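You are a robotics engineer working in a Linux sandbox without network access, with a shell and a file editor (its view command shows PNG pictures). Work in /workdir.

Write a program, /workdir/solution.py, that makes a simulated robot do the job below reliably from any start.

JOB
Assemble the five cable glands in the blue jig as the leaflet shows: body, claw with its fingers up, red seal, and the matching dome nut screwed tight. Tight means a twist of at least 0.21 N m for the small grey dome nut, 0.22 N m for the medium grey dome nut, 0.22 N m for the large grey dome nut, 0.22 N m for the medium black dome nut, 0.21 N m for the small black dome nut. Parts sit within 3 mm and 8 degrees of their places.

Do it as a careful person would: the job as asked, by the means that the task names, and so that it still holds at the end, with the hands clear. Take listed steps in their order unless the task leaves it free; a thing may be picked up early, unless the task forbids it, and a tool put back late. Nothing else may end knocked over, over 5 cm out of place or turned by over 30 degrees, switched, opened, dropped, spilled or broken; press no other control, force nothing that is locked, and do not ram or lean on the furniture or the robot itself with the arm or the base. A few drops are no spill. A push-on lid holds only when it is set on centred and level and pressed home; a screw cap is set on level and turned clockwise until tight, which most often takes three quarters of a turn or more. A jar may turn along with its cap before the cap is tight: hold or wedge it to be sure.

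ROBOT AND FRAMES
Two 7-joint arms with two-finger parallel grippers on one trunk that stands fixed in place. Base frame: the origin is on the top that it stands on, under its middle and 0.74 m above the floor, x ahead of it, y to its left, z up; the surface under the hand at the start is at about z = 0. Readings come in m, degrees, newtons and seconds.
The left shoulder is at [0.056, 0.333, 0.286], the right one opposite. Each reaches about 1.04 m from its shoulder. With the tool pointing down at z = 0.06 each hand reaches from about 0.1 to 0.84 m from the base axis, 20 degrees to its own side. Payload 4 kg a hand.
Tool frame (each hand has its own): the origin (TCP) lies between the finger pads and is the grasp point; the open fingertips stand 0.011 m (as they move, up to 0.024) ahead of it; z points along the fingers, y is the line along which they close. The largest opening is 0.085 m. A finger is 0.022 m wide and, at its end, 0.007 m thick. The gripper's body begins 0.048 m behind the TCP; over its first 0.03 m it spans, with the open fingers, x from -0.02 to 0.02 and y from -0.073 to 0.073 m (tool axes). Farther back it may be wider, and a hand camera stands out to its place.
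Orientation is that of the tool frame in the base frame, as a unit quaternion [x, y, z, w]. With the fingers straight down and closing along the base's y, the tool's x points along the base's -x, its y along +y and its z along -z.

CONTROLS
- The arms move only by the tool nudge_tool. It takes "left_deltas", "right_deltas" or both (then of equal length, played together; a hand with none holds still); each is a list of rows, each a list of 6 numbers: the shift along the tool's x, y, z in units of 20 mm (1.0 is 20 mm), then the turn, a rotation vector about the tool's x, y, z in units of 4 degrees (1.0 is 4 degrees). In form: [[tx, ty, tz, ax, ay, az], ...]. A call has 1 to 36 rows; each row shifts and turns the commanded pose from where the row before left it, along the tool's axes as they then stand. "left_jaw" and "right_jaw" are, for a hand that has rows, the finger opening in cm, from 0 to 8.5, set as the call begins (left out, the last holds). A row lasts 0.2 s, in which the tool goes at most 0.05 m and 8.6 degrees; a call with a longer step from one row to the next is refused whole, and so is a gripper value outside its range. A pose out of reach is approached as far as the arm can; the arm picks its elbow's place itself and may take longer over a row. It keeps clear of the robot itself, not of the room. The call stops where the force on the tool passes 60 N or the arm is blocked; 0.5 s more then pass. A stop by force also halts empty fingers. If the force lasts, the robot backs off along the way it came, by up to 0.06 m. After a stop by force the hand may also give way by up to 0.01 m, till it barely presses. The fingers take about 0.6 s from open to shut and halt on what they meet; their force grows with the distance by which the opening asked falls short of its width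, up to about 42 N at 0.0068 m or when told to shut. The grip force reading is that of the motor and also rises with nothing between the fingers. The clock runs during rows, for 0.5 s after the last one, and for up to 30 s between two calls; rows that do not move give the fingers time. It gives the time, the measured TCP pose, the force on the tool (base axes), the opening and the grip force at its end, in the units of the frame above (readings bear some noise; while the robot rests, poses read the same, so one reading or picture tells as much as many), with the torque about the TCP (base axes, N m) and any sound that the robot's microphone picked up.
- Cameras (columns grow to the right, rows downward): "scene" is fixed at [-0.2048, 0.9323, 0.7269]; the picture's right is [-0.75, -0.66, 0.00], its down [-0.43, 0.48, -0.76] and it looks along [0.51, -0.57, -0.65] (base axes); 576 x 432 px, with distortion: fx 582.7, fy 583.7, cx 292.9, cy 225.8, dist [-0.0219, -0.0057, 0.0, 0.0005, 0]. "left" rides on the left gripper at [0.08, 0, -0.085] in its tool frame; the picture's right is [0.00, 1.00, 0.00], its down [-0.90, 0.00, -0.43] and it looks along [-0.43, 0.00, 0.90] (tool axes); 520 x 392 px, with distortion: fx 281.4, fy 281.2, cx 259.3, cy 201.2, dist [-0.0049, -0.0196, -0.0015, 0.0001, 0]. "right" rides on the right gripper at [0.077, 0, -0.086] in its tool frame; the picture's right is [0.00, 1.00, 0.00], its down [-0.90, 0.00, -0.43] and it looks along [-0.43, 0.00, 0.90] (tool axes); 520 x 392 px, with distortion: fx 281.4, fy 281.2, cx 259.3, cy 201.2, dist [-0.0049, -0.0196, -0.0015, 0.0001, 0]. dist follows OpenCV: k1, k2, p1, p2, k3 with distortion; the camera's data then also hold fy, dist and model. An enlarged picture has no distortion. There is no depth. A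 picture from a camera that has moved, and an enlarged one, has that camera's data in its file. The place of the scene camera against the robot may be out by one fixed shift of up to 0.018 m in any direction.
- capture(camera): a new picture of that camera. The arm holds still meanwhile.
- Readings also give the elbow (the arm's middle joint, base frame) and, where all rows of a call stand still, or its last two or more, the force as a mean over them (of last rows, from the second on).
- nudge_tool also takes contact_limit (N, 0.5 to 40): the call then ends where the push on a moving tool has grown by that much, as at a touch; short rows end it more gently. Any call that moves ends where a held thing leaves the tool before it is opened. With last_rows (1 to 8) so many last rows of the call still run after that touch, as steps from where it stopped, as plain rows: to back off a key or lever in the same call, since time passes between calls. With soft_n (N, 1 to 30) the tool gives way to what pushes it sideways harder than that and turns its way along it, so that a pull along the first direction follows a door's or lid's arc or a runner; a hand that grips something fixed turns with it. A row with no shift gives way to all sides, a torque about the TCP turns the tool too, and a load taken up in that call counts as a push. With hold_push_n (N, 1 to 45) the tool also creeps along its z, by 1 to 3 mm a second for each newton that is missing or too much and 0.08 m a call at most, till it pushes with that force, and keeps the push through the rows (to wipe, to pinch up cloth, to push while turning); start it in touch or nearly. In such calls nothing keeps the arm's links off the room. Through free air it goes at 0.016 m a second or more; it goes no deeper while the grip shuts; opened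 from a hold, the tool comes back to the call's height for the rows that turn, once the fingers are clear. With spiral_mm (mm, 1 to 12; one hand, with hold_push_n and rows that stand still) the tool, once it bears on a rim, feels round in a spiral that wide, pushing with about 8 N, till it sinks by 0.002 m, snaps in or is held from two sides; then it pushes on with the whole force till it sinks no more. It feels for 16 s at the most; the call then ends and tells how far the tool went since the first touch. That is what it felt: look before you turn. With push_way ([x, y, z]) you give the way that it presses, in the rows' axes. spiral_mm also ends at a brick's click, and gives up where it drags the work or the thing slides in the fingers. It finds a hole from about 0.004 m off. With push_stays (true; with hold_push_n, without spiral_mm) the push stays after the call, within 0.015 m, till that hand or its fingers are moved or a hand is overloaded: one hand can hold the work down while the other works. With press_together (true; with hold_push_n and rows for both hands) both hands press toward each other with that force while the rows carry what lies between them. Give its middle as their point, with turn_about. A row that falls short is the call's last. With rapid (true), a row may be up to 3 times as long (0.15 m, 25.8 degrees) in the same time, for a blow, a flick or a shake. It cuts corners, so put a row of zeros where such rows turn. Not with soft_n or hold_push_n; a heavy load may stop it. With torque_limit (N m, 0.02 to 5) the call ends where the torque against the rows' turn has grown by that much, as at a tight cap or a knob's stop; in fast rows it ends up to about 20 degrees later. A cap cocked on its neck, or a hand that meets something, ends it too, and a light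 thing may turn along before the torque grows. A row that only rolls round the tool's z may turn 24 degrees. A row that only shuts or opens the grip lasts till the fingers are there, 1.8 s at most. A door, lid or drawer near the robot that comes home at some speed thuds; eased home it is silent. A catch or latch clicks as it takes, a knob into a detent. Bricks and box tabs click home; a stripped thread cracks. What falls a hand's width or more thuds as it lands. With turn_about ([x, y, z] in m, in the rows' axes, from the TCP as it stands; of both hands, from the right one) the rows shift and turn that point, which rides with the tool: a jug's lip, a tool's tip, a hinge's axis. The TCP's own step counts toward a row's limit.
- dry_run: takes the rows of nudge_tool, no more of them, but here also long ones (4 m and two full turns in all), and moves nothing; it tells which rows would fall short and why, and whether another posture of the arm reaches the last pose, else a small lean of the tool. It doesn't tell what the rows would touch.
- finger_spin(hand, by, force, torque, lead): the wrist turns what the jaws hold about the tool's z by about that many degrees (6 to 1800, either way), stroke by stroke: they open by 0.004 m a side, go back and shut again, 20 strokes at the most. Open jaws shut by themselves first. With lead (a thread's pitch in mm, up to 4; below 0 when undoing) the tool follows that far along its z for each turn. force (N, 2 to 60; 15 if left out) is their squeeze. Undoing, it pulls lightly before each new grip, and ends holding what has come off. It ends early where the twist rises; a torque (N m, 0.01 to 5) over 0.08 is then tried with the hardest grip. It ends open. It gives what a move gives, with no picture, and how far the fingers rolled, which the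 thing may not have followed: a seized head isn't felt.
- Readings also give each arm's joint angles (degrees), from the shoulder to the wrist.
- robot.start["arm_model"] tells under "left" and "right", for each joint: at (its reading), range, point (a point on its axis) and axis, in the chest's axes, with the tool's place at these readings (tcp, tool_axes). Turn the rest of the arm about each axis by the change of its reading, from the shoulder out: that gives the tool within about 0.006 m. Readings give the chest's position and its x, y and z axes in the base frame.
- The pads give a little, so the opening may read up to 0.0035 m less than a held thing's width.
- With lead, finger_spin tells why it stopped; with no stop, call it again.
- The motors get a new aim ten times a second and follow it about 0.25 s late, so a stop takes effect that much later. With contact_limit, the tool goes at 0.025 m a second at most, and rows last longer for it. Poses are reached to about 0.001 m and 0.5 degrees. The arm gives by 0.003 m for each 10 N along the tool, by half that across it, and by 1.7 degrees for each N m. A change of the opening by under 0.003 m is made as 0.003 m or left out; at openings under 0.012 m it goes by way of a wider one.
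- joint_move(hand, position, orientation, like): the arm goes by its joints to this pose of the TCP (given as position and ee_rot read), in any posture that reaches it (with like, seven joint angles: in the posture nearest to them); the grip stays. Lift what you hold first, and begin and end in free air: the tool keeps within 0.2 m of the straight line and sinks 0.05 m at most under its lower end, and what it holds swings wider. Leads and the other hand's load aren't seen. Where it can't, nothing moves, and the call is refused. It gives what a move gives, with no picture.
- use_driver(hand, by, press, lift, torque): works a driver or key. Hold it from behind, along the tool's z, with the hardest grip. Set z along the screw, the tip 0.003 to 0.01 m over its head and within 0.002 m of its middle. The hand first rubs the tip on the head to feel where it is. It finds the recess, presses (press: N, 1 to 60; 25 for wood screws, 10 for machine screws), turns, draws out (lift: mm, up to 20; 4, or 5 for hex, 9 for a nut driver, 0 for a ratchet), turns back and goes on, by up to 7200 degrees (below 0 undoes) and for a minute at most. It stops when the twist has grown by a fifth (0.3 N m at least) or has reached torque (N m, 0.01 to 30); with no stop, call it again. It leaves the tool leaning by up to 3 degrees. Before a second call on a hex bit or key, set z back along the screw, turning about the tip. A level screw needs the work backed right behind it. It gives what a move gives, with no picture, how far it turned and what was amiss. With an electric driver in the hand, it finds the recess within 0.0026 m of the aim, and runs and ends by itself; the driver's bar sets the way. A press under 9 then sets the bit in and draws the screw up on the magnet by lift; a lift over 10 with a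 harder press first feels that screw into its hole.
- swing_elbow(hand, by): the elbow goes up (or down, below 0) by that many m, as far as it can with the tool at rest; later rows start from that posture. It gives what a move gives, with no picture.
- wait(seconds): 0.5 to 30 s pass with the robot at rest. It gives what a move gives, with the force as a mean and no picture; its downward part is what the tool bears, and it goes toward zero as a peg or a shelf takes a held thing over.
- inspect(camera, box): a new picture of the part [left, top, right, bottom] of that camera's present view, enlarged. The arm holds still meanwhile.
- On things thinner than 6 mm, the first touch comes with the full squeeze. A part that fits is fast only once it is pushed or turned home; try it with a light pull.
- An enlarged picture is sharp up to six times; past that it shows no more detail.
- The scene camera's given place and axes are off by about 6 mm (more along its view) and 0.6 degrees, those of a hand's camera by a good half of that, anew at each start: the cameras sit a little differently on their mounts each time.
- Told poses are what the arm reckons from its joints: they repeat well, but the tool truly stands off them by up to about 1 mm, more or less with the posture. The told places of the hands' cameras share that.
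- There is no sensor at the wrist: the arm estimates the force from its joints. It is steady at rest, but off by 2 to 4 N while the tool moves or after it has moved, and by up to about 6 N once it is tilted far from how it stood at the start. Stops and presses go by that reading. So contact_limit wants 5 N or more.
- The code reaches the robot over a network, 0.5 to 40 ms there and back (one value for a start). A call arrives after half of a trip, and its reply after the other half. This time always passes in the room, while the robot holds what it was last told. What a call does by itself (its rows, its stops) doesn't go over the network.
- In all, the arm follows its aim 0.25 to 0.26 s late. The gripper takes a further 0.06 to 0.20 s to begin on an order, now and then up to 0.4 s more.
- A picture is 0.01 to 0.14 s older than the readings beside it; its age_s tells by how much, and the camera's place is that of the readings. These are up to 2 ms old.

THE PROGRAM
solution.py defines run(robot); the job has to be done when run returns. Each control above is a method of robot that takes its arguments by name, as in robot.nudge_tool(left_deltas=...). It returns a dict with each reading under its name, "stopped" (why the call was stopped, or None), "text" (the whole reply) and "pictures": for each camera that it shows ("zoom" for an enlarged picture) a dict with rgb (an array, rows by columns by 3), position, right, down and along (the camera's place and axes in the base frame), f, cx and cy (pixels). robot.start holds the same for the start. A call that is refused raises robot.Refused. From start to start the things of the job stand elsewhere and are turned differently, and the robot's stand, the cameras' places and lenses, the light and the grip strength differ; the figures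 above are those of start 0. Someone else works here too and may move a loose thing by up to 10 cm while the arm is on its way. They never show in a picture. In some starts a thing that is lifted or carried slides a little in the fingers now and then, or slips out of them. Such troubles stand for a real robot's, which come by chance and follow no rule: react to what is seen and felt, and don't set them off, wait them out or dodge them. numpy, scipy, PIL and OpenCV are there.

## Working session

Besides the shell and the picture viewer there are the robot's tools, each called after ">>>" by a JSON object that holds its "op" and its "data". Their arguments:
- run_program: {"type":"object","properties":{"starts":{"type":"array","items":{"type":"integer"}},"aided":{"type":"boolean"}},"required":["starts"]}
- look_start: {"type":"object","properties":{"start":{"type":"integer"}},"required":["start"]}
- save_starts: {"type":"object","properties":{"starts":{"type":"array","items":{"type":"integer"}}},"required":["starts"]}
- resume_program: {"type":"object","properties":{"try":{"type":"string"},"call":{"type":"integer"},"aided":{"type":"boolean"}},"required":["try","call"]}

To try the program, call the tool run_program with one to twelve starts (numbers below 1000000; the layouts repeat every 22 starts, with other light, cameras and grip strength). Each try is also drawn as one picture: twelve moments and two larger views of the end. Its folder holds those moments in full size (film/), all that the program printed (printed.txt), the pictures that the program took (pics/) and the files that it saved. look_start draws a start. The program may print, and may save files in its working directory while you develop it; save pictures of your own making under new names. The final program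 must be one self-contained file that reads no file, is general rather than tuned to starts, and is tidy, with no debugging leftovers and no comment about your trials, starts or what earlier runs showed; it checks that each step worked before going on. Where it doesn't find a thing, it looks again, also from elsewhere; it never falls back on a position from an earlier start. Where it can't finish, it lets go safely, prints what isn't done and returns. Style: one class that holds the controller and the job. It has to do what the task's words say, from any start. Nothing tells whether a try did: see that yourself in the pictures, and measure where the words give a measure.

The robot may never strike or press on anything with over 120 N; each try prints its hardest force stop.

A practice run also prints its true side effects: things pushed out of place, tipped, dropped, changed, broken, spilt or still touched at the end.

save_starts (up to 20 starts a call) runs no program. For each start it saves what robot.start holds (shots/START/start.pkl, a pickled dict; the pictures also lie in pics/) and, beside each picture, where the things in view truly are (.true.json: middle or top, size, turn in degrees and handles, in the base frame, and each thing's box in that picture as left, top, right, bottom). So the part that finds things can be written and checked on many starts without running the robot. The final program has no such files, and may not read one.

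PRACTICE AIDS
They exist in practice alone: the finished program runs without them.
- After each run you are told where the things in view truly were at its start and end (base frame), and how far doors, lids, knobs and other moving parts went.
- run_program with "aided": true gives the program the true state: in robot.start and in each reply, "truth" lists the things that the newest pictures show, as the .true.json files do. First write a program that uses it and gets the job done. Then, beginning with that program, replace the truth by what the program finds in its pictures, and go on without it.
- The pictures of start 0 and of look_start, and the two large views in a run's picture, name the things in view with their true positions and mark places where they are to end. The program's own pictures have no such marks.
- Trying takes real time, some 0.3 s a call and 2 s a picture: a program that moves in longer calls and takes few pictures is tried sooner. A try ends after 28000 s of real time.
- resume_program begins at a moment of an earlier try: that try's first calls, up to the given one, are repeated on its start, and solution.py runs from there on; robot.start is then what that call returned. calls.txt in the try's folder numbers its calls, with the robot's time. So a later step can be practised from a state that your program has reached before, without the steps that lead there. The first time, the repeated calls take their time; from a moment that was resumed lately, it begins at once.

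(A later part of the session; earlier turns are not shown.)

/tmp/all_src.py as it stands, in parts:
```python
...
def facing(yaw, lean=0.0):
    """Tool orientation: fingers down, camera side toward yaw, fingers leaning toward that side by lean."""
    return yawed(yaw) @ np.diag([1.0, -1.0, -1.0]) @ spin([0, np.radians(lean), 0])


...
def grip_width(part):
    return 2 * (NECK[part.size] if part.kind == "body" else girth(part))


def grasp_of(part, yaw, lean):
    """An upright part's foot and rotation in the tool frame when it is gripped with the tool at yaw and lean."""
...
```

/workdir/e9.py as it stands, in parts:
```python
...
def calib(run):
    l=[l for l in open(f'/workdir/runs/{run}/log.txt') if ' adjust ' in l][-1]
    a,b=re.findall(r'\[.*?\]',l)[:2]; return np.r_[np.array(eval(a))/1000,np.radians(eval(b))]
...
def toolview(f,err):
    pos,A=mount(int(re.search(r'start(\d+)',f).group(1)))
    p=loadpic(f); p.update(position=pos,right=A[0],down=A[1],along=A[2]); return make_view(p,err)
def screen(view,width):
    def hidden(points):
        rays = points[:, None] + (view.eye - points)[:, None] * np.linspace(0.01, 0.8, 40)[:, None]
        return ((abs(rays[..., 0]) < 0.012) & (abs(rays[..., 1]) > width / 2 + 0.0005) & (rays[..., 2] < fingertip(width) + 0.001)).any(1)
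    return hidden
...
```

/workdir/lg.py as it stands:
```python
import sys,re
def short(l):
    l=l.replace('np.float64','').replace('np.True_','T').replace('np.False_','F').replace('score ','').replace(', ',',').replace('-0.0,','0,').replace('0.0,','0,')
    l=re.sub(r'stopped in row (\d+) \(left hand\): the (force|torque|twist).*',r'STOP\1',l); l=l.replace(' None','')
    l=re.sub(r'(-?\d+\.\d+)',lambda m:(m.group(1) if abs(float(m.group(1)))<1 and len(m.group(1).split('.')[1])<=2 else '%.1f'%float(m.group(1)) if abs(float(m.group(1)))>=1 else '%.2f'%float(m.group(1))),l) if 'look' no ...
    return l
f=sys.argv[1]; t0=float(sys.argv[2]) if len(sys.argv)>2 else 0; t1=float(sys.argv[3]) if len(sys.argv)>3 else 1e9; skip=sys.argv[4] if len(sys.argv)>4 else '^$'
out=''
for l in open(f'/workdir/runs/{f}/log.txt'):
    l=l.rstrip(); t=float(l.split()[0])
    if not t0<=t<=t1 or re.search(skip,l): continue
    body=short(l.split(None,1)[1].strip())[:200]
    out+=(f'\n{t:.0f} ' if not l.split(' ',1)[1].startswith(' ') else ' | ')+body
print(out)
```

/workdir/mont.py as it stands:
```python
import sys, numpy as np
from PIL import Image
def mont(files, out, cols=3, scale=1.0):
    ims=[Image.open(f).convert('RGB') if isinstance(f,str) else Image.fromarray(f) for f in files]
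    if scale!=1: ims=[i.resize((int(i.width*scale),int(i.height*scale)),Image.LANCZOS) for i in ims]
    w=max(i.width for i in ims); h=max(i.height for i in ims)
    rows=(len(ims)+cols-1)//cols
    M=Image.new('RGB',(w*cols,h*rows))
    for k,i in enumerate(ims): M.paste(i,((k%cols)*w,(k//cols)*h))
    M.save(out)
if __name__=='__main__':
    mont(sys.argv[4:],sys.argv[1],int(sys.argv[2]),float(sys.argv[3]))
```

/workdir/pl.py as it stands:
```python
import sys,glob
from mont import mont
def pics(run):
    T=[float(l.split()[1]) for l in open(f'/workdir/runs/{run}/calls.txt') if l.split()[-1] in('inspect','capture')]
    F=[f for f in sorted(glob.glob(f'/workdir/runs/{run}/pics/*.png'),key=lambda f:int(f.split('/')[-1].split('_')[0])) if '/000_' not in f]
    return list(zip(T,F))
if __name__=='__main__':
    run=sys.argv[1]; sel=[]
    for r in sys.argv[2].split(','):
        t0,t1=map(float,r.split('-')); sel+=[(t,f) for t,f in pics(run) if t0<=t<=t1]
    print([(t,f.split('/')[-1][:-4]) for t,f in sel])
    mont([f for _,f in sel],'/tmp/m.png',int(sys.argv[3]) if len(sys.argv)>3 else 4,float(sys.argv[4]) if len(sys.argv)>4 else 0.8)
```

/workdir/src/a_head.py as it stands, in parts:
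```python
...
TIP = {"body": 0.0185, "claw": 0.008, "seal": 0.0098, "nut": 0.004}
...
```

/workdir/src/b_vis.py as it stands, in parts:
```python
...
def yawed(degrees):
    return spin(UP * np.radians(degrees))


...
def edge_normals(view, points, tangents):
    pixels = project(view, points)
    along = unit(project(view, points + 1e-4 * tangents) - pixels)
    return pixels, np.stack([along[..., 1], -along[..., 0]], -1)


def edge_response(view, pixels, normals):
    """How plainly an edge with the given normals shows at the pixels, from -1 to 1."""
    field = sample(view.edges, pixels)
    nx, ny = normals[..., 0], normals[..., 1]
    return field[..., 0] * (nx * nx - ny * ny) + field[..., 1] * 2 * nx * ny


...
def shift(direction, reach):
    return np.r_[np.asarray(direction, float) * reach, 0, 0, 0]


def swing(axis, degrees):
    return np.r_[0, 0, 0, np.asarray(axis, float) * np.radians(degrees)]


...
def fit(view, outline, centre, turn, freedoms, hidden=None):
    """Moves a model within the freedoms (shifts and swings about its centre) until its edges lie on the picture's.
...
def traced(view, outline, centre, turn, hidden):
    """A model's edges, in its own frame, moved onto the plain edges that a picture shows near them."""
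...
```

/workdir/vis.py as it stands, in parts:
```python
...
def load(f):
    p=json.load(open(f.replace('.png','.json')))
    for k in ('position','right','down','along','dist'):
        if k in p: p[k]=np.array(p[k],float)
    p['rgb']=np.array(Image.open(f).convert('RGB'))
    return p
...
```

>>> {"op": "run_program", "data": {"starts": [9,10,11,13,15,17,18,20]}}

```text
start 9: the program ran to its end; ended at 1300 s after 1033 calls; force stops 0; side effects: none; picture: runs/021_start9/film.png
truly, at the start (base frame, m): small grey gland body middle [0.37, 0.178, 0.015], turned -10.0 degrees; small claw middle [0.264, 0.693, 0.009], turned 143.0 degrees; small seal middle [0.144, 0.57, 0.008], turned 103.0 degrees; medium grey gland body middle [0.434, 0.551, 0.015], turned -133.0 degrees; medium claw middle [0.166, 0.467, 0.009], turned 176.0 degrees; large grey gland body middle [0.388, 0.395, 0.015], turned -65.0 degrees; large claw middle [0.211, 0.639, 0.009], turned -89.0 degrees; large seal middle [0.052, 0.12, 0.008], turned -120.0 degrees; medium black gland body middle [0.32, 0.635, 0.015], turned -108.0 degrees; medium claw middle [0.404, 0.646, 0.009], turned 86.0 degrees; medium seal middle [0.187, 0.405, 0.008], turned -91.0 degrees; small black gland body middle [0.438, 0.475, 0.015], turned 97.0 degrees; small claw middle [0.218, 0.518, 0.009], turned -73.0 degrees; small seal middle [0.158, 0.308, 0.008], turned -36.0 degrees; small grey dome nut middle [0.485, 0.644, 0.012], turned 179.0 degrees; medium grey dome nut middle [0.356, 0.481, 0.012], turned -12.0 degrees
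truly, at the end (base frame, m): small grey gland body middle [0.292, 0.549, 0.021], turned 30.0 degrees; small claw middle [0.292, 0.549, 0.035], turned 126.0 degrees; small seal middle [0.393, 0.577, 0.008], turned 72.0 degrees; medium grey gland body middle [0.292, 0.472, 0.021], turned -151.0 degrees; medium claw middle [0.292, 0.472, 0.035], turned 154.0 degrees; medium seal middle [0.293, 0.318, 0.04], turned -138.0 degrees; large grey gland body middle [0.292, 0.395, 0.021], turned -91.0 degrees; large claw middle [0.293, 0.396, 0.035], turned -129.0 degrees; large seal middle [0.293, 0.396, 0.04], turned -50.0 degrees; medium black gland body middle [0.292, 0.318, 0.021], turned -150.0 degrees; medium seal middle [0.292, 0.472, 0.04], turned -102.0 degrees; small black gland body middle [0.292, 0.241, 0.021], turned 30.0 degrees; small claw middle [0.292, 0.242, 0.035], turned -120.0 degrees; small seal middle [0.158, 0.308, 0.008], turned -36.0 degrees; small grey dome nut middle [0.485, 0.644, 0.012], turned 179.0 degrees; medium grey dome nut middle [0.292, 0.472, 0.04], turned -28.0 degrees

start 10: the program ran to its end; ended at 1424 s after 968 calls; force stops 0; side effects: none; picture: runs/021_start10/film.png
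truly, at the start (base frame, m): small grey gland body middle [0.417, 0.185, 0.015], turned 5.0 degrees; small claw middle [0.414, 0.564, 0.009], turned 112.0 degrees; small seal middle [0.195, 0.589, 0.008], turned -173.0 degrees; medium grey gland body middle [0.043, 0.494, 0.015], turned 0.0 degrees; medium claw middle [0.28, 0.669, 0.009], turned 73.0 degrees; medium seal middle [0.084, 0.427, 0.008], turned -99.0 degrees; large grey gland body middle [0.168, 0.292, 0.015], turned -79.0 degrees; large claw middle [0.09, 0.608, 0.009], turned -98.0 degrees; large seal middle [0.039, 0.09, 0.008], turned -156.0 degrees; medium black gland body middle [0.362, 0.442, 0.015], turned -113.0 degrees; medium claw middle [0.051, 0.677, 0.009], turned -131.0 degrees; small black gland body middle [0.172, 0.382, 0.015], turned 151.0 degrees; small claw middle [0.379, 0.374, 0.009], turned -127.0 degrees; small seal middle [0.191, 0.148, 0.008], turned -160.0 degrees; small grey dome nut middle [0.435, 0.503, 0.012], turned -29.0 degrees; medium grey dome nut middle [0.404, 0.28, 0.012], turned 110.0 degrees
truly, at the end (base frame, m): small grey gland body middle [0.292, 0.549, 0.021], turned 88.0 degrees; small seal middle [0.291, 0.241, 0.04], turned 83.0 degrees; medium grey gland body middle [0.292, 0.472, 0.021], turned -92.0 degrees; medium claw middle [0.293, 0.318, 0.035], turned 11.0 degrees; medium seal middle [0.293, 0.318, 0.04], turned 163.0 degrees; large grey gland body middle [0.292, 0.395, 0.021], turned -90.0 degrees; large seal middle [0.293, 0.395, 0.04], turned -39.0 degrees; medium black gland body middle [0.292, 0.318, 0.021], turned -151.0 degrees; medium claw middle [0.292, 0.472, 0.035], turned 160.0 degrees; medium seal middle [0.291, 0.471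, 0.04], turned 123.0 degrees; small black gland body middle [0.292, 0.241, 0.021], turned 87.0 degrees; small claw middle [0.292, 0.549, 0.035], turned -104.0 degrees; small seal middle [0.292, 0.549, 0.04], turned -82.0 degrees; small grey dome nut middle [0.292, 0.549, 0.04], turned -29.0 degrees; medium grey dome nut middle [0.292, 0.472, 0.04], turned 88.0 degrees; large grey dome nut middle [0.292, 0.395, 0.04], turned -103.0 degrees

start 11: the program ran to its end; ended at 1123 s after 760 calls; force stops 0; side effects: none; picture: runs/021_start11/film.png
truly, at the start (base frame, m): small grey gland body middle [0.369, 0.407, 0.015], turned 59.0 degrees; medium grey gland body middle [0.468, 0.555, 0.015], turned -60.0 degrees; medium seal middle [0.432, 0.057, 0.008], turned 147.0 degrees; large grey gland body middle [0.432, 0.253, 0.015], turned -79.0 degrees; large seal middle [0.203, 0.09, 0.008], turned -69.0 degrees; medium black gland body middle [0.08, 0.44, 0.015], turned -129.0 degrees; medium claw middle [0.166, 0.378, 0.009], turned -160.0 degrees; medium seal middle [0.136, 0.111, 0.008], turned 23.0 degrees; small black gland body middle [0.55, 0.029, 0.015], turned 154.0 degrees; small claw middle [0.42, 0.411, 0.009], turned 94.0 degrees; small seal middle [0.199, 0.142, 0.008], turned -96.0 degrees; small grey dome nut middle [0.375, 0.484, 0.012], turned 110.0 degrees; medium grey dome nut middle [0.42, -0.029, 0.012], turned 71.0 degrees; large grey dome nut middle [0.422, 0.13, 0.012], turned -5.0 degrees; medium black dome nut middle [0.436, 0.354, 0.012], turned -83.0 degrees; small black dome nut middle [0.346, 0.33, 0.012], turned 124.0 degrees
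truly, at the end (base frame, m): small grey gland body middle [0.401, 0.458, 0.015], turned -161.0 degrees; small claw middle [0.292, 0.14, 0.035], turned -119.0 degrees; small seal middle [0.069, 0.043, 0.008], turned 12.0 degrees; medium grey gland body middle [0.392, 0.256, 0.015], turned -120.0 degrees; medium claw middle [0.292, 0.218, 0.035], turned -52.0 degrees; medium seal middle [0.292, 0.218, 0.04], turned 154.0 degrees; large grey gland body middle [0.292, 0.295, 0.021], turned -30.0 degrees; large claw middle [0.293, 0.295, 0.035], turned 138.0 degrees; large seal middle [0.293, 0.295, 0.04], turned -26.0 degrees; medium black gland body middle [0.292, 0.218, 0.021], turned 90.0 degrees; medium claw middle [0.413, 0.555, 0.009], turned -145.0 degrees; medium seal middle [0.136, 0.111, 0.008], turned 23.0 degrees; small black gland body middle [0.292, 0.141, 0.021], turned -90.0 degrees; small claw middle [0.42, 0.411, 0.009], turned 94.0 degrees; small seal middle [0.192, 0.055, 0.008], turned -127.0 degrees; small grey dome nut middle [0.374, 0.485, 0.012], turned 110.0 degrees

start 13: the program ran to its end; ended at 1350 s after 998 calls; force stops 0; side effects: none; picture: runs/021_start13/film.png
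truly, at the start (base frame, m): small grey gland body middle [0.311, 0.233, 0.015], turned -30.0 degrees; small claw middle [0.208, 0.682, 0.009], turned -83.0 degrees; medium grey gland body middle [0.297, 0.665, 0.015], turned 3.0 degrees; medium claw middle [0.374, 0.686, 0.009], turned -173.0 degrees; medium seal middle [0.09, 0.539, 0.008], turned -37.0 degrees; large grey gland body middle [0.333, 0.433, 0.015], turned -89.0 degrees; large claw middle [0.035, 0.711, 0.009], turned -87.0 degrees; large seal middle [0.184, 0.239, 0.008], turned 33.0 degrees; medium black gland body middle [0.334, 0.529, 0.015], turned -91.0 degrees; medium claw middle [0.12, 0.625, 0.009], turned -71.0 degrees; medium seal middle [0.085, 0.407, 0.008], turned 173.0 degrees; small black gland body middle [0.374, 0.24, 0.015], turned -94.0 degrees; small claw middle [-0.013, 0.44, 0.009], turned 79.0 degrees; small grey dome nut middle [0.341, 0.595, 0.012], turned 101.0 degrees; medium grey dome nut middle [0.397, 0.347, 0.012], turned 127.0 degrees; large grey dome nut middle [0.164, 0.546, 0.012], turned -176.0 degrees
truly, at the end (base frame, m): small grey gland body middle [0.242, 0.599, 0.021], turned -32.0 degrees; small seal middle [0.243, 0.29, 0.04], turned 126.0 degrees; medium grey gland body middle [0.242, 0.522, 0.021], turned -31.0 degrees; medium claw middle [0.242, 0.523, 0.035], turned 175.0 degrees; medium seal middle [0.243, 0.523, 0.04], turned -79.0 degrees; large grey gland body middle [0.241, 0.445, 0.021], turned -90.0 degrees; large claw middle [0.242, 0.445, 0.039], turned -125.0 degrees; large seal middle [0.383, 0.526, 0.008], turned 45.0 degrees; medium black gland body middle [0.242, 0.368, 0.021], turned -89.0 degrees; medium claw middle [0.242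, 0.368, 0.035], turned -145.0 degrees; medium seal middle [0.198, 0.477, 0.014], turned 126.0 degrees; small black gland body middle [0.242, 0.291, 0.021], turned -92.0 degrees; small claw middle [0.243, 0.291, 0.035], turned -63.0 degrees; small seal middle [0.243, 0.599, 0.04], turned 166.0 degrees; small grey dome nut middle [0.242, 0.599, 0.04], turned 49.0 degrees; medium grey dome nut middle [0.242, 0.522, 0.04], turned 166.0 degrees

start 15: the program ran to its end; ended at 1716 s after 1028 calls; force stops 0; side effects: none; picture: runs/021_start15/film.png
truly, at the start (base frame, m): small grey gland body middle [0.507, 0.222, 0.015], turned -109.0 degrees; small claw middle [0.421, 0.696, 0.009], turned 116.0 degrees; small seal middle [0.166, 0.271, 0.008], turned 95.0 degrees; medium grey gland body middle [0.362, 0.727, 0.015], turned 8.0 degrees; medium claw middle [0.322, 0.258, 0.009], turned -67.0 degrees; medium seal middle [0.126, 0.454, 0.008], turned -116.0 degrees; large grey gland body middle [0.178, 0.577, 0.015], turned 6.0 degrees; large claw middle [0.128, 0.657, 0.009], turned -66.0 degrees; large seal middle [0.166, 0.393, 0.008], turned 72.0 degrees; medium black gland body middle [0.182, 0.734, 0.015], turned 66.0 degrees; medium claw middle [0.252, 0.752, 0.009], turned 142.0 degrees; medium seal middle [0.083, 0.582, 0.008], turned -60.0 degrees; small black gland body middle [0.428, 0.198, 0.015], turned -142.0 degrees; small claw middle [0.375, 0.673, 0.009], turned 7.0 degrees; small seal middle [0.188, 0.449, 0.008], turned -79.0 degrees; small grey dome nut middle [0.371, 0.617, 0.012], turned -154.0 degrees
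truly, at the end (base frame, m): small grey gland body middle [0.596, 0.257, 0.015], turned -105.0 degrees; small claw middle [0.293, 0.341, 0.035], turned 56.0 degrees; small seal middle [0.293, 0.34, 0.04], turned -2.0 degrees; medium grey gland body middle [0.292, 0.572, 0.021], turned 29.0 degrees; medium claw middle [0.292, 0.571, 0.035], turned -7.0 degrees; medium seal middle [0.292, 0.571, 0.04], turned -130.0 degrees; large grey gland body middle [0.292, 0.495, 0.021], turned -30.0 degrees; large claw middle [0.292, 0.495, 0.035], turned -109.0 degrees; large seal middle [0.292, 0.496, 0.04], turned 75.0 degrees; medium black gland body middle [0.292, 0.418, 0.021], turned 28.0 degrees; medium seal middle [0.291, 0.418, 0.04], turned -126.0 degrees; small black gland body middle [0.292, 0.341, 0.021], turned -152.0 degrees; small claw middle [0.333, 0.234, 0.009], turned -69.0 degrees; small seal middle [0.172, 0.595, 0.008], turned -64.0 degrees; small grey dome nut middle [0.371, 0.617, 0.012], turned -154.0 degrees; medium grey dome nut middle [0.292, 0.572, 0.04], turned -16.0 degrees

start 17: the program ran to its end; ended at 1336 s after 936 calls; force stops 0; side effects: none; picture: runs/021_start17/film.png
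truly, at the start (base frame, m): small grey gland body middle [0.377, 0.271, 0.015], turned -90.0 degrees; small claw middle [0.108, 0.729, 0.009], turned 5.0 degrees; small seal middle [0.177, 0.527, 0.008], turned 156.0 degrees; medium grey gland body middle [0.217, 0.689, 0.015], turned -48.0 degrees; medium claw middle [0.105, 0.662, 0.009], turned -92.0 degrees; medium seal middle [0.128, 0.525, 0.008], turned -35.0 degrees; large grey gland body middle [0.357, 0.476, 0.015], turned 92.0 degrees; large claw middle [0.292, 0.748, 0.009], turned 143.0 degrees; large seal middle [0.1, 0.245, 0.008], turned 39.0 degrees; medium black gland body middle [0.43, 0.569, 0.015], turned -65.0 degrees; medium claw middle [0.134, 0.4, 0.009], turned -71.0 degrees; medium seal middle [0.176, 0.451, 0.008], turned -178.0 degrees; small black gland body middle [0.2, 0.358, 0.015], turned -120.0 degrees; small claw middle [0.445, 0.761, 0.009], turned 95.0 degrees; small seal middle [0.198, 0.266, 0.008], turned 124.0 degrees; small grey dome nut middle [0.362, 0.731, 0.012], turned -90.0 degrees
truly, at the end (base frame, m): small grey gland body middle [0.292, 0.649, 0.021], turned -32.0 degrees; small seal middle [0.294, 0.341, 0.04], turned 114.0 degrees; medium grey gland body middle [0.292, 0.572, 0.021], turned -90.0 degrees; medium seal middle [0.293, 0.572, 0.04], turned -70.0 degrees; large grey gland body middle [0.292, 0.495, 0.021], turned 90.0 degrees; large seal middle [0.292, 0.496, 0.04], turned 142.0 degrees; medium black gland body middle [0.292, 0.418, 0.021], turned -91.0 degrees; medium claw middle [0.292, 0.418, 0.035], turned -93.0 degrees; medium seal middle [0.292, 0.418, 0.04], turned 143.0 degrees; small black gland body middle [0.292, 0.341, 0.021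], turned -152.0 degrees; small claw middle [0.293, 0.341, 0.035], turned 57.0 degrees; small seal middle [0.294, 0.65, 0.04], turned -168.0 degrees; small grey dome nut middle [0.292, 0.649, 0.04], turned -140.0 degrees; medium grey dome nut middle [0.292, 0.572, 0.04], turned -138.0 degrees; large grey dome nut middle [0.292, 0.495, 0.04], turned -142.0 degrees; medium black dome nut middle [0.292, 0.418, 0.04], turned 22.0 degrees

start 18: the program ran to its end; ended at 1495 s after 766 calls; force stops 0; side effects: none; picture: runs/021_start18/film.png
truly, at the start (base frame, m): small grey gland body middle [0.19, 0.515, 0.015], turned -20.0 degrees; small claw middle [0.205, 0.575, 0.009], turned -175.0 degrees; medium grey gland body middle [0.132, 0.692, 0.015], turned -99.0 degrees; medium claw middle [0.146, 0.315, 0.009], turned -132.0 degrees; medium seal middle [0.095, 0.632, 0.008], turned -153.0 degrees; large grey gland body middle [0.352, 0.604, 0.015], turned -98.0 degrees; large claw middle [0.249, 0.747, 0.009], turned -170.0 degrees; large seal middle [0.211, 0.312, 0.008], turned 155.0 degrees; medium black gland body middle [0.107, 0.445, 0.015], turned 21.0 degrees; medium claw middle [0.429, 0.768, 0.009], turned -167.0 degrees; medium seal middle [0.438, 0.194, 0.008], turned -146.0 degrees; small black gland body middle [0.372, 0.502, 0.015], turned 154.0 degrees; small claw middle [0.182, 0.376, 0.009], turned 142.0 degrees; small seal middle [0.359, 0.333, 0.008], turned -63.0 degrees; small grey dome nut middle [0.445, 0.627, 0.012], turned -70.0 degrees; medium grey dome nut middle [0.515, 0.211, 0.012], turned -93.0 degrees
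truly, at the end (base frame, m): small grey gland body middle [0.292, 0.649, 0.021], turned -30.0 degrees; small claw middle [0.205, 0.575, 0.009], turned -175.0 degrees; small seal middle [0.105, 0.182, 0.008], turned 18.0 degrees; medium grey gland body middle [0.171, 0.654, 0.015], turned -164.0 degrees; medium claw middle [0.351, 0.235, 0.009], turned -28.0 degrees; medium seal middle [0.095, 0.632, 0.008], turned -153.0 degrees; large grey gland body middle [0.292, 0.495, 0.021], turned -90.0 degrees; large claw middle [0.249, 0.747, 0.009], turned -170.0 degrees; large seal middle [0.211, 0.312, 0.008], turned 155.0 degrees; medium black gland body middle [0.292, 0.418, 0.021], turned -30.0 degrees; medium claw middle [0.429, 0.768, 0.009], turned -167.0 degrees; medium seal middle [0.438, 0.194, 0.008], turned -146.0 degrees; small black gland body middle [0.292, 0.341, 0.021], turned 151.0 degrees; small claw middle [0.392, 0.575, 0.009], turned 172.0 degrees; small seal middle [0.359, 0.333, 0.008], turned -63.0 degrees; small grey dome nut middle [0.445, 0.627, 0.012], turned -70.0 degrees

start 20: the program ran to its end; ended at 1345 s after 1043 calls; force stops 0; side effects: none; picture: runs/021_start20/film.png
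truly, at the start (base frame, m): small grey gland body middle [0.376, 0.405, 0.015], turned 78.0 degrees; small claw middle [0.105, 0.702, 0.009], turned -155.0 degrees; small seal middle [0.367, 0.301, 0.008], turned 138.0 degrees; medium grey gland body middle [0.402, 0.644, 0.015], turned -2.0 degrees; medium claw middle [0.135, 0.587, 0.009], turned -84.0 degrees; medium seal middle [0.417, 0.276, 0.008], turned -107.0 degrees; large grey gland body middle [0.128, 0.517, 0.015], turned -74.0 degrees; large claw middle [0.054, 0.56, 0.009], turned 179.0 degrees; large seal middle [0.142, 0.284, 0.008], turned -115.0 degrees; medium black gland body middle [0.198, 0.615, 0.015], turned -86.0 degrees; medium claw middle [0.197, 0.359, 0.009], turned 122.0 degrees; medium seal middle [0.205, 0.551, 0.008], turned -172.0 degrees; small black gland body middle [0.402, 0.54, 0.015], turned -167.0 degrees; small claw middle [0.21, 0.436, 0.009], turned -16.0 degrees; small seal middle [0.161, 0.412, 0.008], turned 142.0 degrees; small grey dome nut middle [0.393, 0.74, 0.012], turned 94.0 degrees
truly, at the end (base frame, m): small grey gland body middle [0.292, 0.649, 0.021], turned 88.0 degrees; small claw middle [0.292, 0.648, 0.035], turned 169.0 degrees; small seal middle [0.293, 0.648, 0.04], turned -157.0 degrees; medium grey gland body middle [0.292, 0.572, 0.021], turned 29.0 degrees; medium claw middle [0.291, 0.417, 0.035], turned -155.0 degrees; medium seal middle [0.292, 0.572, 0.04], turned -56.0 degrees; large grey gland body middle [0.292, 0.495, 0.021], turned -89.0 degrees; large seal middle [0.291, 0.494, 0.04], turned -55.0 degrees; medium black gland body middle [0.292, 0.418, 0.021], turned -151.0 degrees; medium claw middle [0.292, 0.572, 0.035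], turned 157.0 degrees; small black gland body middle [0.389, 0.573, 0.015], turned 178.0 degrees; small claw middle [0.389, 0.573, 0.029], turned -17.0 degrees; small seal middle [0.389, 0.573, 0.034], turned 130.0 degrees; small grey dome nut middle [0.292, 0.649, 0.04], turned 48.0 degrees; medium grey dome nut middle [0.292, 0.572, 0.04], turned 90.0 degrees; large grey dome nut middle [0.292, 0.495, 0.04], turned -150.0 degrees
```

```bash
cd /workdir && for s in 9 10 11 13 15 17 18 20; do f=runs/021_start$s/log.txt; echo "$s: done $(grep -c DONE $f) lost $(grep -c LOST $f) setdown $(grep -c 'set down' $f) picks $(grep -c ' grip ' $f) | $(grep FAILED $f | awk '{printf "%s:%s%s%s ", $1,$3,$4,($5=="True"?"b":"")}')"; done; python3 lg.py 021_start18 60 330 'carry|plan|aside' | cut -c1-900
```

```text
9: done 16 lost 1 setdown 49 picks 42 | 858:seal0 859:seal0b 
10: done 20 lost 0 setdown 27 picks 36 | 
11: done 10 lost 1 setdown 28 picks 29 | 316:body1 545:body0 849:seal0b 
13: done 16 lost 1 setdown 50 picks 39 | 723:seal2 825:seal1b 
15: done 16 lost 0 setdown 27 picks 32 | 674:body0 
17: done 20 lost 0 setdown 26 picks 35 | 
18: done 4 lost 0 setdown 21 picks 16 | 266:body1 505:claw2 718:claw1b 1182:claw0 1492:claw0b 
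20: done 19 lost 0 setdown 43 picks 40 | 1343:nut0b 

71 survey body0b(0.37,0.50):0.91 body0(0.19,0.52):0.88 body1b(0.26,0.75):0.65 body1(0.13,0.69):0.86 body1b(0.11,0.44):0.81 body2(0.35,0.60):0.82 claw0(0.18,0.38):0.67 claw1(0.43,0.77):0.73 claw1(0.14,0.3
71 furniture [[[0.18,-0.61,-1.0],[0.38,-0.36,0.27]],[[0.2,-0.24,-1.0],[0.4,0.2,0.27]],[[0.21,-0.57,-1.0],[0.42,-0.39,0.27]],[[0.26,-0.21,-1.0],[0.47,-0.04,0.27]]] [(array([ 0.27,-0.09]),0.08),(array([0.2
78 look body 2 [0.351,0.604] body2:0.85 slant 1 | refine body 0.93 [-0.18,0.23] yaw 2.2 | hover 0.74 [-0.09,0.04] | lower left -1.3 [-0.23,-0.20] [0.2,-0.3,-0.3] | grip -0.5 19.9 0.65 [0.12,0.07] | track 0.83 0.4 | refine pocket 0.86 [-0.07,-0.22] yaw 0.0 | lower left -0.7 [-0.16,-0.36] [0.7,-0.7,-0.9] | track 0.79 0.4 | seated body 2 0.76 [0.07,-0.23] tilt 0.9 0.77
94 DONE body 2 False
97 look body 1 [0.131,0.692] body1:0.95 slant 1 | refine body 0.96 [0.03,-0.06] yaw 1.2 | hover 0.82 [0.23,0.05] | lower left -0.6 [-0.16,0.27] [0.1,0.3,0.0] | grip -1.0 19.5 0.72 [0.18,-0.26] | track 0.61 2.8 [-1.3,0,2.2] [0.01,0.7,1.4] w -1.0 | track 0.67 2.9 [1.2,0,-2.3] [-0.01,-0.85,-0.53] w -1.0 | set down [0.172,0.595,0.0] 0.026 | track 0.80 0.7 | lower left -0.1 [-0.20,-0.19] [0.3,-0.2,1.9]
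117 look body 1 [0.172,0.595] body1:0.83 slant 11 | refine body 0.88 [0.02,-0.39] yaw 1.2 | hover 0.82 [-0.47,0.30] | lower left -0.3 [0.11,0.50] [0.5,0.9,1.2] | grip -1.0 19.1 0.73 [-0.13,-0.14] | track 0.58 3.0 [-1.1,0,2.5] [0.05,0.84,1.3] w -1.0 | track 0.64 2.5 [0.68,0,-2.1] [0,-1.2,-0.33] w -1.0 | set down [0.172,0.595,0.0] 0.015 | track 0.84 0.6 | lower left -0.6 [0.31,-0.10] [1.5,-0.4,0.7]
136 look body 1 [0.172,0.595] body1:0.80 claw0:0.61 slant 11 | refine body 0.89 [0.33,0.26] yaw 1.3 | hover 0.79 [-0.14,0.47] | lower left -0.9 [-0.1,0.25] [-0.1,-0.4,0.1] | grip -1.0 19.1 0.76 [-0.36,-0.36] | track 0.48 3.7 [-2.4,0,0.26] [0.02,-4.8,3.3] w -1.0 | set down [0.172,0.635,0.0] 0.163 | track 0.54 6.5 [3.8,0,-3.7] [0.31,3.7,-2.5] w -1.0 | set down [0.172,0.655,0.0] 0.023 | track 0.68 3.4 [-1.1,0,2.9] [0,1.4,-0.15] w -1.0 | set down [0.172,0.655,0.0] 0.021 | track 0.64 0.8 | lower left 0.6 [0.48,-0.34] [-0.4,0,2.2]
162 look body 1 [0.172,0.655] body1:0.94 seal1:0.92 slant 1 | refine body 0.95 [-0.26,-0.14] yaw 0.4 | hover 0.82 [0.01,0.08] | lower left -0.5 [-0.08,-0.25] [-0.8,0.2,0.2] | grip -0.7 19.2 0.74 [-0.41,-0.09] | track 0.69 1.0 [-0.46,0,0.76] [0,-0.29,0.39] w -0.7 | track 0.66 0.8 | refine pocket 0.83 [-0.12,-0.04] yaw 0.0 | lower left 1.8 [0.19,0.40] [-0.4,0,6.2] | track 0.61 5.4 [3.1,0,-4.3] [0.00,0.69,-0.17] w -0.7 | set down [0.172,0.655,0.0] 0.014 | track 0.68 5.1 [-2.7,0,4.1] [-0.02,0.52,-1.5] w -0.7 | set down [0.172,0.655,0.0] 0.008 | track 0.82 1.5 [0.91,0,-0.65] [0.08,0.12,1.6] w -0.7 | lower left -0.3 [0.07,0.64] [0.9,0.3,0.4]
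188 look body 1 [0.172,0.655] body1:0.92 seal1:0.94 slant 1 | refine body 0.96 [0.18,-0.13] yaw -1.6 | hover 0.82 [-0.15,0.49] | lower left -0.9 [0.10,0.08] [-0.1,0.2,-0.2] | grip -0.7 19.8 0.74 [0.25,0.00] | track 0.67 3.0 [-1.3,0,2.4] [-0.01,1.1,0.33] w -0.7 | set down [0.172,0.635,0.0] 0.016 | track 0.62 1.6 [0.31,0,-1.3] [0,-1.0,-1.8] w -0.7 | lower left -0.2 [-0.24,0.12] [0.3,0.5,0.8]
207 look body 1 [0.172,0.635] body1:0.87 slant 11 | refine body 0.88 [-0.14,-0.15] yaw 0.1 | hover 0.80 [0.35,0.19] | lower left -1.0 [-0.42,-0.51] [0.7,1.4,-0.3] | grip -0.7 19.9 0.74 [0.12,-0.33] | track 0.66 6.3 [-2.1,0,5.5] [-0.01,1.8,0.4] w -0.7 | set down [0.172,0.635,0.0] 0.019 | track 0.80 6.1 [1.9,0,-5.4] [-0.03,-1.9,-0.58] w -0.7 | set down [0.172,0.655,0.0] 0.015 | track 0.84 0.3 | lower left 0.1 [-0.59,-0.57] [-0.2,0,1.4]
227 look body 1 [0.172,0.655] body1:0.92 seal1:0.91 slant 1 | refine body 0.96 [-0.29,-0.27] yaw -0.4 | hover 0.80 [0.16,0.07] | lower left -1.2 [-0.13,-0.1] [0.5,1.1,0.6] | grip -0.7 19.2 0.75 [0.15,-0.2] | track 0.66 5.8 [-1.1,0,5.3] [0,2.2,0.19] w -0.7 | set down [0.172,0.635,0.0] 0.014 | track 0.66 6.0 [1.5,0,-5.4] [0.08,-2.2,1.1] w -0.7 | set down [0.172,0.655,0.0] 0.015 | track 0.83 0.7 | lower left 0.4 [0.14,-0.04] [-1.6,1.1,2.4]
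247 look body 1 [0.172,0.655] body1:0.91 seal1:0.93 slant 1 | refine body 0.95 [-0.27,0.15] yaw 1.0 | hover 0.82 [-0.02,0.35] | lower left -0.9 [-0.07,-0.41] [-0.4,0.1,0.6] | grip -0.7 19.2 0.75 [-0.14,0.05] | track 0.64 3.1 [-1.0,0,2.8] [0.01,0.96,0.49] w -0.7 | set down [0.172,0.635,0.0] 0.02 | track 0.82 3.0 [1.2,0,-2.6] [-0.01,-0.8,-0.23] w -0.7 | set down [0.172,0.655,0.0] 0.016 | track 0.75 0.7 | lower left -0.2 [-0.37,-0.40] [1.1,1.2,1.0]
266 FAILED body 1 False
275 look body 1 [0.107,0.444] body1b:0.81 slant 8 | refine body 0.81 [-0.03,-0.11] yaw 1.2 | hover 0.76 [0.03,-0.05] | lower left 0.3 [0.34,0.35] [0.5,0.7,0.9] | grip -1.0 18.7 0.66 [-0.35,0.14] | set down [0.052,0.695,0.0] 0.006 | track 0.82 0.3 | lower left -0.0 [-0.01,0.38] [1.0,1.5,0.4]
301 look body 1 [0.052,0.695] body1b:0.80 slant 11 | refine body 0.82 [-0.25,0.07] yaw 0.2 | hover 0.77 [0.19,0.19] | lower left -0.6 [-0.24,0.26] [0,0,0.8] | grip -1.0 19.4 0.71 [-0.09,-0.57] | track 0.48 1.6 [0.54,0,0.46] [0.71,0.77,3.2] w -1.0 | set down [0.352,0.235,0.0] 0.009 | track 0.51 0.8 [-0.18,0,0.57] [0.04,-0.71,0.15] w -1.0 | lower left -0.4 [0.13,0.38] [-0.2,-0.7,1.0]
324 look body 1 [0.352,0.235] body1b:0.73 slant 11 | refine body 0.75 [-0.19,-0.37] yaw -1.8 | hover 0.79 [0.23,-0.17] | lower left -0.3 [0.11,0.03] [-0.7,-0.9,1.0]
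```

```bash
cd /workdir && cat > pairs.py <<'E'
import re,sys,json
from pl import pics
def tagged(run):
    """log lines with their picture"""
    P=pics(run); k=0; out=[]; prev=''
    for l in open(f'/workdir/runs/{run}/log.txt'):
        w=l.split(); t=float(w[0]); f=None
        if w[1] in('hover','grip','track','seated') or w[1]=='refine' and prev!='look' or w[1]=='look' and 'slant' in l:
            while k<len(P) and P[k][0]<t-0.55: k+=1
            if k<len(P): f=P[k][1]; k+=1
        prev=w[1]; out.append((t,w[1],l.rstrip(),f))
    return out
def pairs(run):
    out=[]; low=False
    for t,w,l,f in tagged(run):
        if w=='look': kind,size=l.split()[2],int(l.split()[3])
        if w=='grip': last=f
        if w=='track': out.append((kind,size,t,last,f,prev=='lower',l))
        prev=w
    return out
E
cat > e12.py <<'E'
from e9 import *
D=[]; cache={}
for run in sys.argv[2:]:
    err=calib(run)
    for kind,size,t,a,b,low,l in pairs(run):
        if a not in cache:
            va=toolview(a,err); best=(-1,)
            pz=json.load(open(a.replace('.png','.json'))); lean0=np.degrees(np.arccos(-pz['along'][2]))-25.4
            lean=min((0,12,-12,20,-20,30,-30,38,-38,45,-45),key=lambda x:abs(-x-lean0))
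            for yaw in (range(0,60,10) if kind=='body' else [30,0] if kind=='nut' else [0]):
                part=SimpleNamespace(kind=kind,size=size,turn=yawed(yaw)); c,R=grasp_of(part,0,lean)
                c,R,s=fit(va,partial(contour,kind,size),c,R,[shift(facing(0,lean).T[:,0],0.003),shift((0,1,0),0.002),swing(R[:,2],6)],screen(va,grip_width(part)))
                if s>best[0]: best=(s,c,R,lean)
            cache[a]=best
        D.append((run,kind,size,t,a,b,err,cache[a],low,l))
pickle.dump(D,open(sys.argv[1],'wb')); print(len(D),np.quantile([v[0] for v in cache.values()],[0,0.05,0.5]))
E
export OMP_NUM_THREADS=1 OPENBLAS_NUM_THREADS=1; (python3 e12.py /tmp/pA.pkl 021_start{9,10,11,13} & python3 e12.py /tmp/pB.pkl 021_start{15,17,18,20}; wait)
```

```text
344 [0.45142478 0.49736882 0.65802183]
433 [0.44137772 0.49967499 0.62440854]
```

```bash
cd /workdir && cat > e13.py <<'E'
from e9 import *
D=pickle.load(open(sys.argv[1],'rb')); out=[]
for run,kind,size,t,a,b,err,(s,c,R,lean),low,l in D:
    va,vb=toolview(a,err),toolview(b,err); w=grip_width(SimpleNamespace(kind=kind,size=size))
    O=traced(va,partial(contour,kind,size,step=0.0005),c,R,screen(va,w))
    pitch=swing((0,1,0),2); pitch[:3]=-np.cross(pitch[3:],TIP[kind]*R[:,2])
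    F=[shift((1,0,0),0.0005),shift((0,0,1),0.0005),pitch]
    px,n=edge_normals(vb,c+O[0]@R.T,O[1]@R.T); s0=edge_response(vb,px,n).mean()
    c3,R3,s3=fit(vb,lambda eye:O,c,R,F)
    out.append((run,kind,size,t,low,s0,s3,(c3-c)[0]*1e3,(c3-c)[2]*1e3,Rotation.from_matrix(R3@R.T).as_rotvec(degrees=True)[1],a,b,l))
pickle.dump(out,open(sys.argv[1]+'.out','wb'))
E
export OMP_NUM_THREADS=1 OPENBLAS_NUM_THREADS=1; (python3 e13.py /tmp/pA.pkl & python3 e13.py /tmp/pB.pkl; wait); python3 - <<'E'
import pickle,numpy as np
O=pickle.load(open('/tmp/pA.pkl.out','rb'))+pickle.load(open('/tmp/pB.pkl.out','rb'))
for low in (False,True):
    Q=[o for o in O if o[4]==low]; print(low,len(Q),'s0',np.quantile([o[5] for o in Q],[.02,.1,.25,.5,.9]).round(2),'s3',np.quantile([o[6] for o in Q],[.02,.1,.25,.5,.9]).round(2),'d',np.quantile([np.hypot(o[7],o[8]) for o in Q],[.5,.75,.9,.98]).round(2))
seen=set()
for i,o in enumerate(O):
    if o[6]<0.58 and o[10] not in seen: seen.add(o[10]); print(i,o[0][9:],o[1][0]+str(o[2]),int(o[3]),'LOW'*o[4],'%.2f %.2f %.1f %.1f %.1f'%o[5:10],end=' | ')
E
```

```text
False 592 s0 [0.2  0.65 0.79 0.83 0.88] s3 [0.22 0.72 0.8  0.83 0.88] d [0.1  0.19 0.34 0.93]
True 185 s0 [0.23 0.53 0.61 0.69 0.84] s3 [0.24 0.54 0.62 0.69 0.84] d [0.1  0.18 0.35 0.57]
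59 9 c2 455  0.54 0.57 0.0 -0.3 -0.5 | 69 9 c1 516  0.18 0.20 0.1 -0.3 -0.9 | 97 9 s2 688 LOW 0.19 0.19 -0.0 -0.1 0.3 | 102 9 s2 730  0.03 0.03 -0.1 -0.0 -0.2 | 107 9 s1 782 LOW 0.49 0.49 -0.0 0.1 0.1 | 112 9 s0 839 LOW 0.54 0.55 0.1 -0.2 0.3 | 125 9 n1 1141  0.51 0.57 0.6 -0.4 1.8 | 167 10 c0 431  0.31 0.32 -0.1 0.2 0.0 | 186 10 s1 588 LOW 0.56 0.56 -0.1 0.1 -0.1 | 200 10 s1 681  0.20 0.56 0.6 0.3 1.5 | 206 10 s0 731 LOW 0.55 0.56 0.0 -0.0 0.3 | 213 10 s0 774 LOW 0.55 0.54 -0.1 0.1 -0.1 | 217 10 s0 798 LOW 0.51 0.51 0.0 0.0 0.2 | 285 11 c1 718  0.18 0.21 -0.6 0.4 -0.3 | 295 11 s0 796 LOW 0.53 0.53 -0.0 0.0 0.0 | 373 13 s2 545 LOW 0.20 0.20 -0.0 -0.1 0.3 | 379 13 s2 575 LOW 0.15 0.17 0.4 -0.5 0.4 | 384 13 s2 609 LOW 0.23 0.24 0.1 -0.5 -0.5 | 390 13 s2 638 LOW 0.26 0.27 0.4 -0.2 0.8 | 395 13 s2 666 LOW 0.26 0.26 0.0 0.1 0.0 | 398 13 s2 691 LOW 0.27 0.27 0.0 0.1 0.4 | 401 13 s2 715 LOW 0.25 0.26 0.2 -0.0 0.2 | 404 13 s1 738 LOW 0.55 0.55 0.0 -0.1 0.2 | 418 13 s0 933 LOW 0.55 0.55 0.0 0.3 0.1 | 422 13 n1 952  0.30 0.32 -0.1 0.5 -0.1 | 500 15 s1 1065 LOW 0.57 0.57 0.0 -0.0 0.2 | 503 15 s1 1085 LOW 0.53 0.52 -0.0 0.0 0.1 | 509 15 s0 1141 LOW 0.56 0.56 -0.0 -0.0 -0.1 | 586 17 s1 563 LOW 0.56 0.57 0.0 -0.1 0.2 | 588 17 s1 581 LOW 0.50 0.50 -0.0 0.0 -0.0 | 591 17 s0 613 LOW 0.51 0.51 0.0 -0.0 0.2 | 594 17 s0 635 LOW 0.56 0.56 0.0 0.1 0.4 | 596 17 s0 654 LOW 0.56 0.57 -0.0 0.0 0.2 | 602 17 s0 680 LOW 0.54 0.54 0.0 -0.0 0.3 | 667 20 b1 136  0.33 0.48 0.7 0.7 1.7 | 746 20 s1 709 LOW 0.57 0.58 -0.0 0.1 0.3 | 761 20 s0 825 LOW 0.57 0.57 0.1 -0.2 0.2 | 
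```

```bash
cd /workdir && python3 - <<'E'
import pickle,numpy as np
from mont import mont
O=pickle.load(open('/tmp/pA.pkl.out','rb'))+pickle.load(open('/tmp/pB.pkl.out','rb'))
I=[69,102,125,167,200,285,422,667,59,97]
mont([f for i in I for f in O[i][10:12]],'/tmp/m.png',4,0.7)
for i in I: print(i,O[i][12][:110])
E
grep -B3 -A3 LOST runs/021_start*/log.txt | cut -c10-170
```

```text
69 516   track 0.75 3.4 [-0.05, 0.0, -3.26] [-0.0, -1.29, -0.0] w -1.4
102 730   track 0.69 3.9 [0.82, -0.0, 3.78] [-0.0, 2.66, 0.0] w -2.7
125 1141   track 0.45 0.5 [-0.188, -0.0, -0.247] [-0.0, -1.12, -0.0] w -0.2
167 431   track 0.83 2.2 [-0.04, -0.0, -2.1] [-0.0, 0.34, -0.0] w -1.2
200 681   track 0.81 1.6 [0.5, 0.0, -1.19] [-0.0, -1.65, 0.0] w -1.8
285 718   track 0.54 1.9 [-0.54, 0.0, -1.71] [0.0, -0.541, 0.0] w -1.4
422 952   track 0.47 3.7 [-1.47, -0.0, 3.34] [-0.0, -0.309, -0.0] w 0.0
667 136   track 0.55 4.5 [-1.45, -0.0, 3.39] [-0.04, -3.01, -0.83] w -0.4
59 455   track 0.56 0.9 [0.708, 0.0, -0.236] [0.0, -0.54, 0.0] w -0.6
97 688   track 0.62 5.5 [2.89, 0.0, -0.18] [0.0, 18.95, -0.0] w -1.5
start11/log.txt-399   lower left -0.5 [-0.021, -0.19] [-1.4, 1.1, 0.1] None
start11/log.txt-400   grip -0.9 19.5 0.63 [-0.032, 0.48]
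start11/log.txt-400   carry 0 1 5 gap 0.027
start11/log.txt:402   LOST [0.328, 0.415, 0.09] stopped in row 6 (left hand): the held thing left the tool; the commanded pose is now the measured one
start11/log.txt-448 survey body0b(0.296,0.495):0.41 body0b(0.550,0.028):0.75 body1(0.392,0.254):0.92 claw0(0.244,0.580):0.72 claw0(0.420,0.411):0.75 claw1(0.166,
start11/log.txt-448 furniture [[[0.18, -0.61, -1.0], [0.38, -0.37, 0.27]], [[0.2, -0.61, -1.0], [0.4, -0.48, 0.27]], [[0.2, -0.58, -1.0], [0.41, -0.39, 0.27]], [
start11/log.txt-489 survey body0b(0.296,0.495):0.41 body0b(0.550,0.028):0.75 body1(0.392,0.254):0.92 claw0(0.420,0.411):0.75 claw0(0.403,0.455):0.74 claw0(0.244,

start13/log.txt-768   lower left -0.8 [-0.062, 0.18] [0.4, -0.4, 1.0] None
start13/log.txt-770   grip -1.9 16.9 0.57 [-0.74, 0.224]
start13/log.txt-770   carry 0 1 14 gap 0.017
start13/log.txt:773   LOST [0.216, 0.46, 0.095] stopped in row 13 (left hand): the held thing left the tool; the commanded pose is now the measured one
start13/log.txt-790 look seal 1 [0.199, 0.477] seal1:0.83 slant 11
start13/log.txt-790   refine seal score 0.83 [-0.082, 0.079] yaw 0.0
start13/log.txt-790   plan ('11.69', 0.01, False, -30)

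start9/log.txt-844   lower left 26.3 [0.052, 0.487] [-0.7, 0.6, 3.8] stopped in row 9 (left hand): the held thing left the tool; the commanded pose is now the me
start9/log.txt-844   set down [0.392, 0.655, 0.0] 0.011
start9/log.txt-844   carry 0 1 3 gap 0.030
start9/log.txt:845   LOST [0.396, 0.659, 0.095] None
start9/log.txt-858 look seal 0 [0.392, 0.576] seal0:0.91 slant 11
start9/log.txt-858   refine seal score 0.93 [-0.199, 0.097] yaw 0.0
start9/log.txt-858   plan None
```

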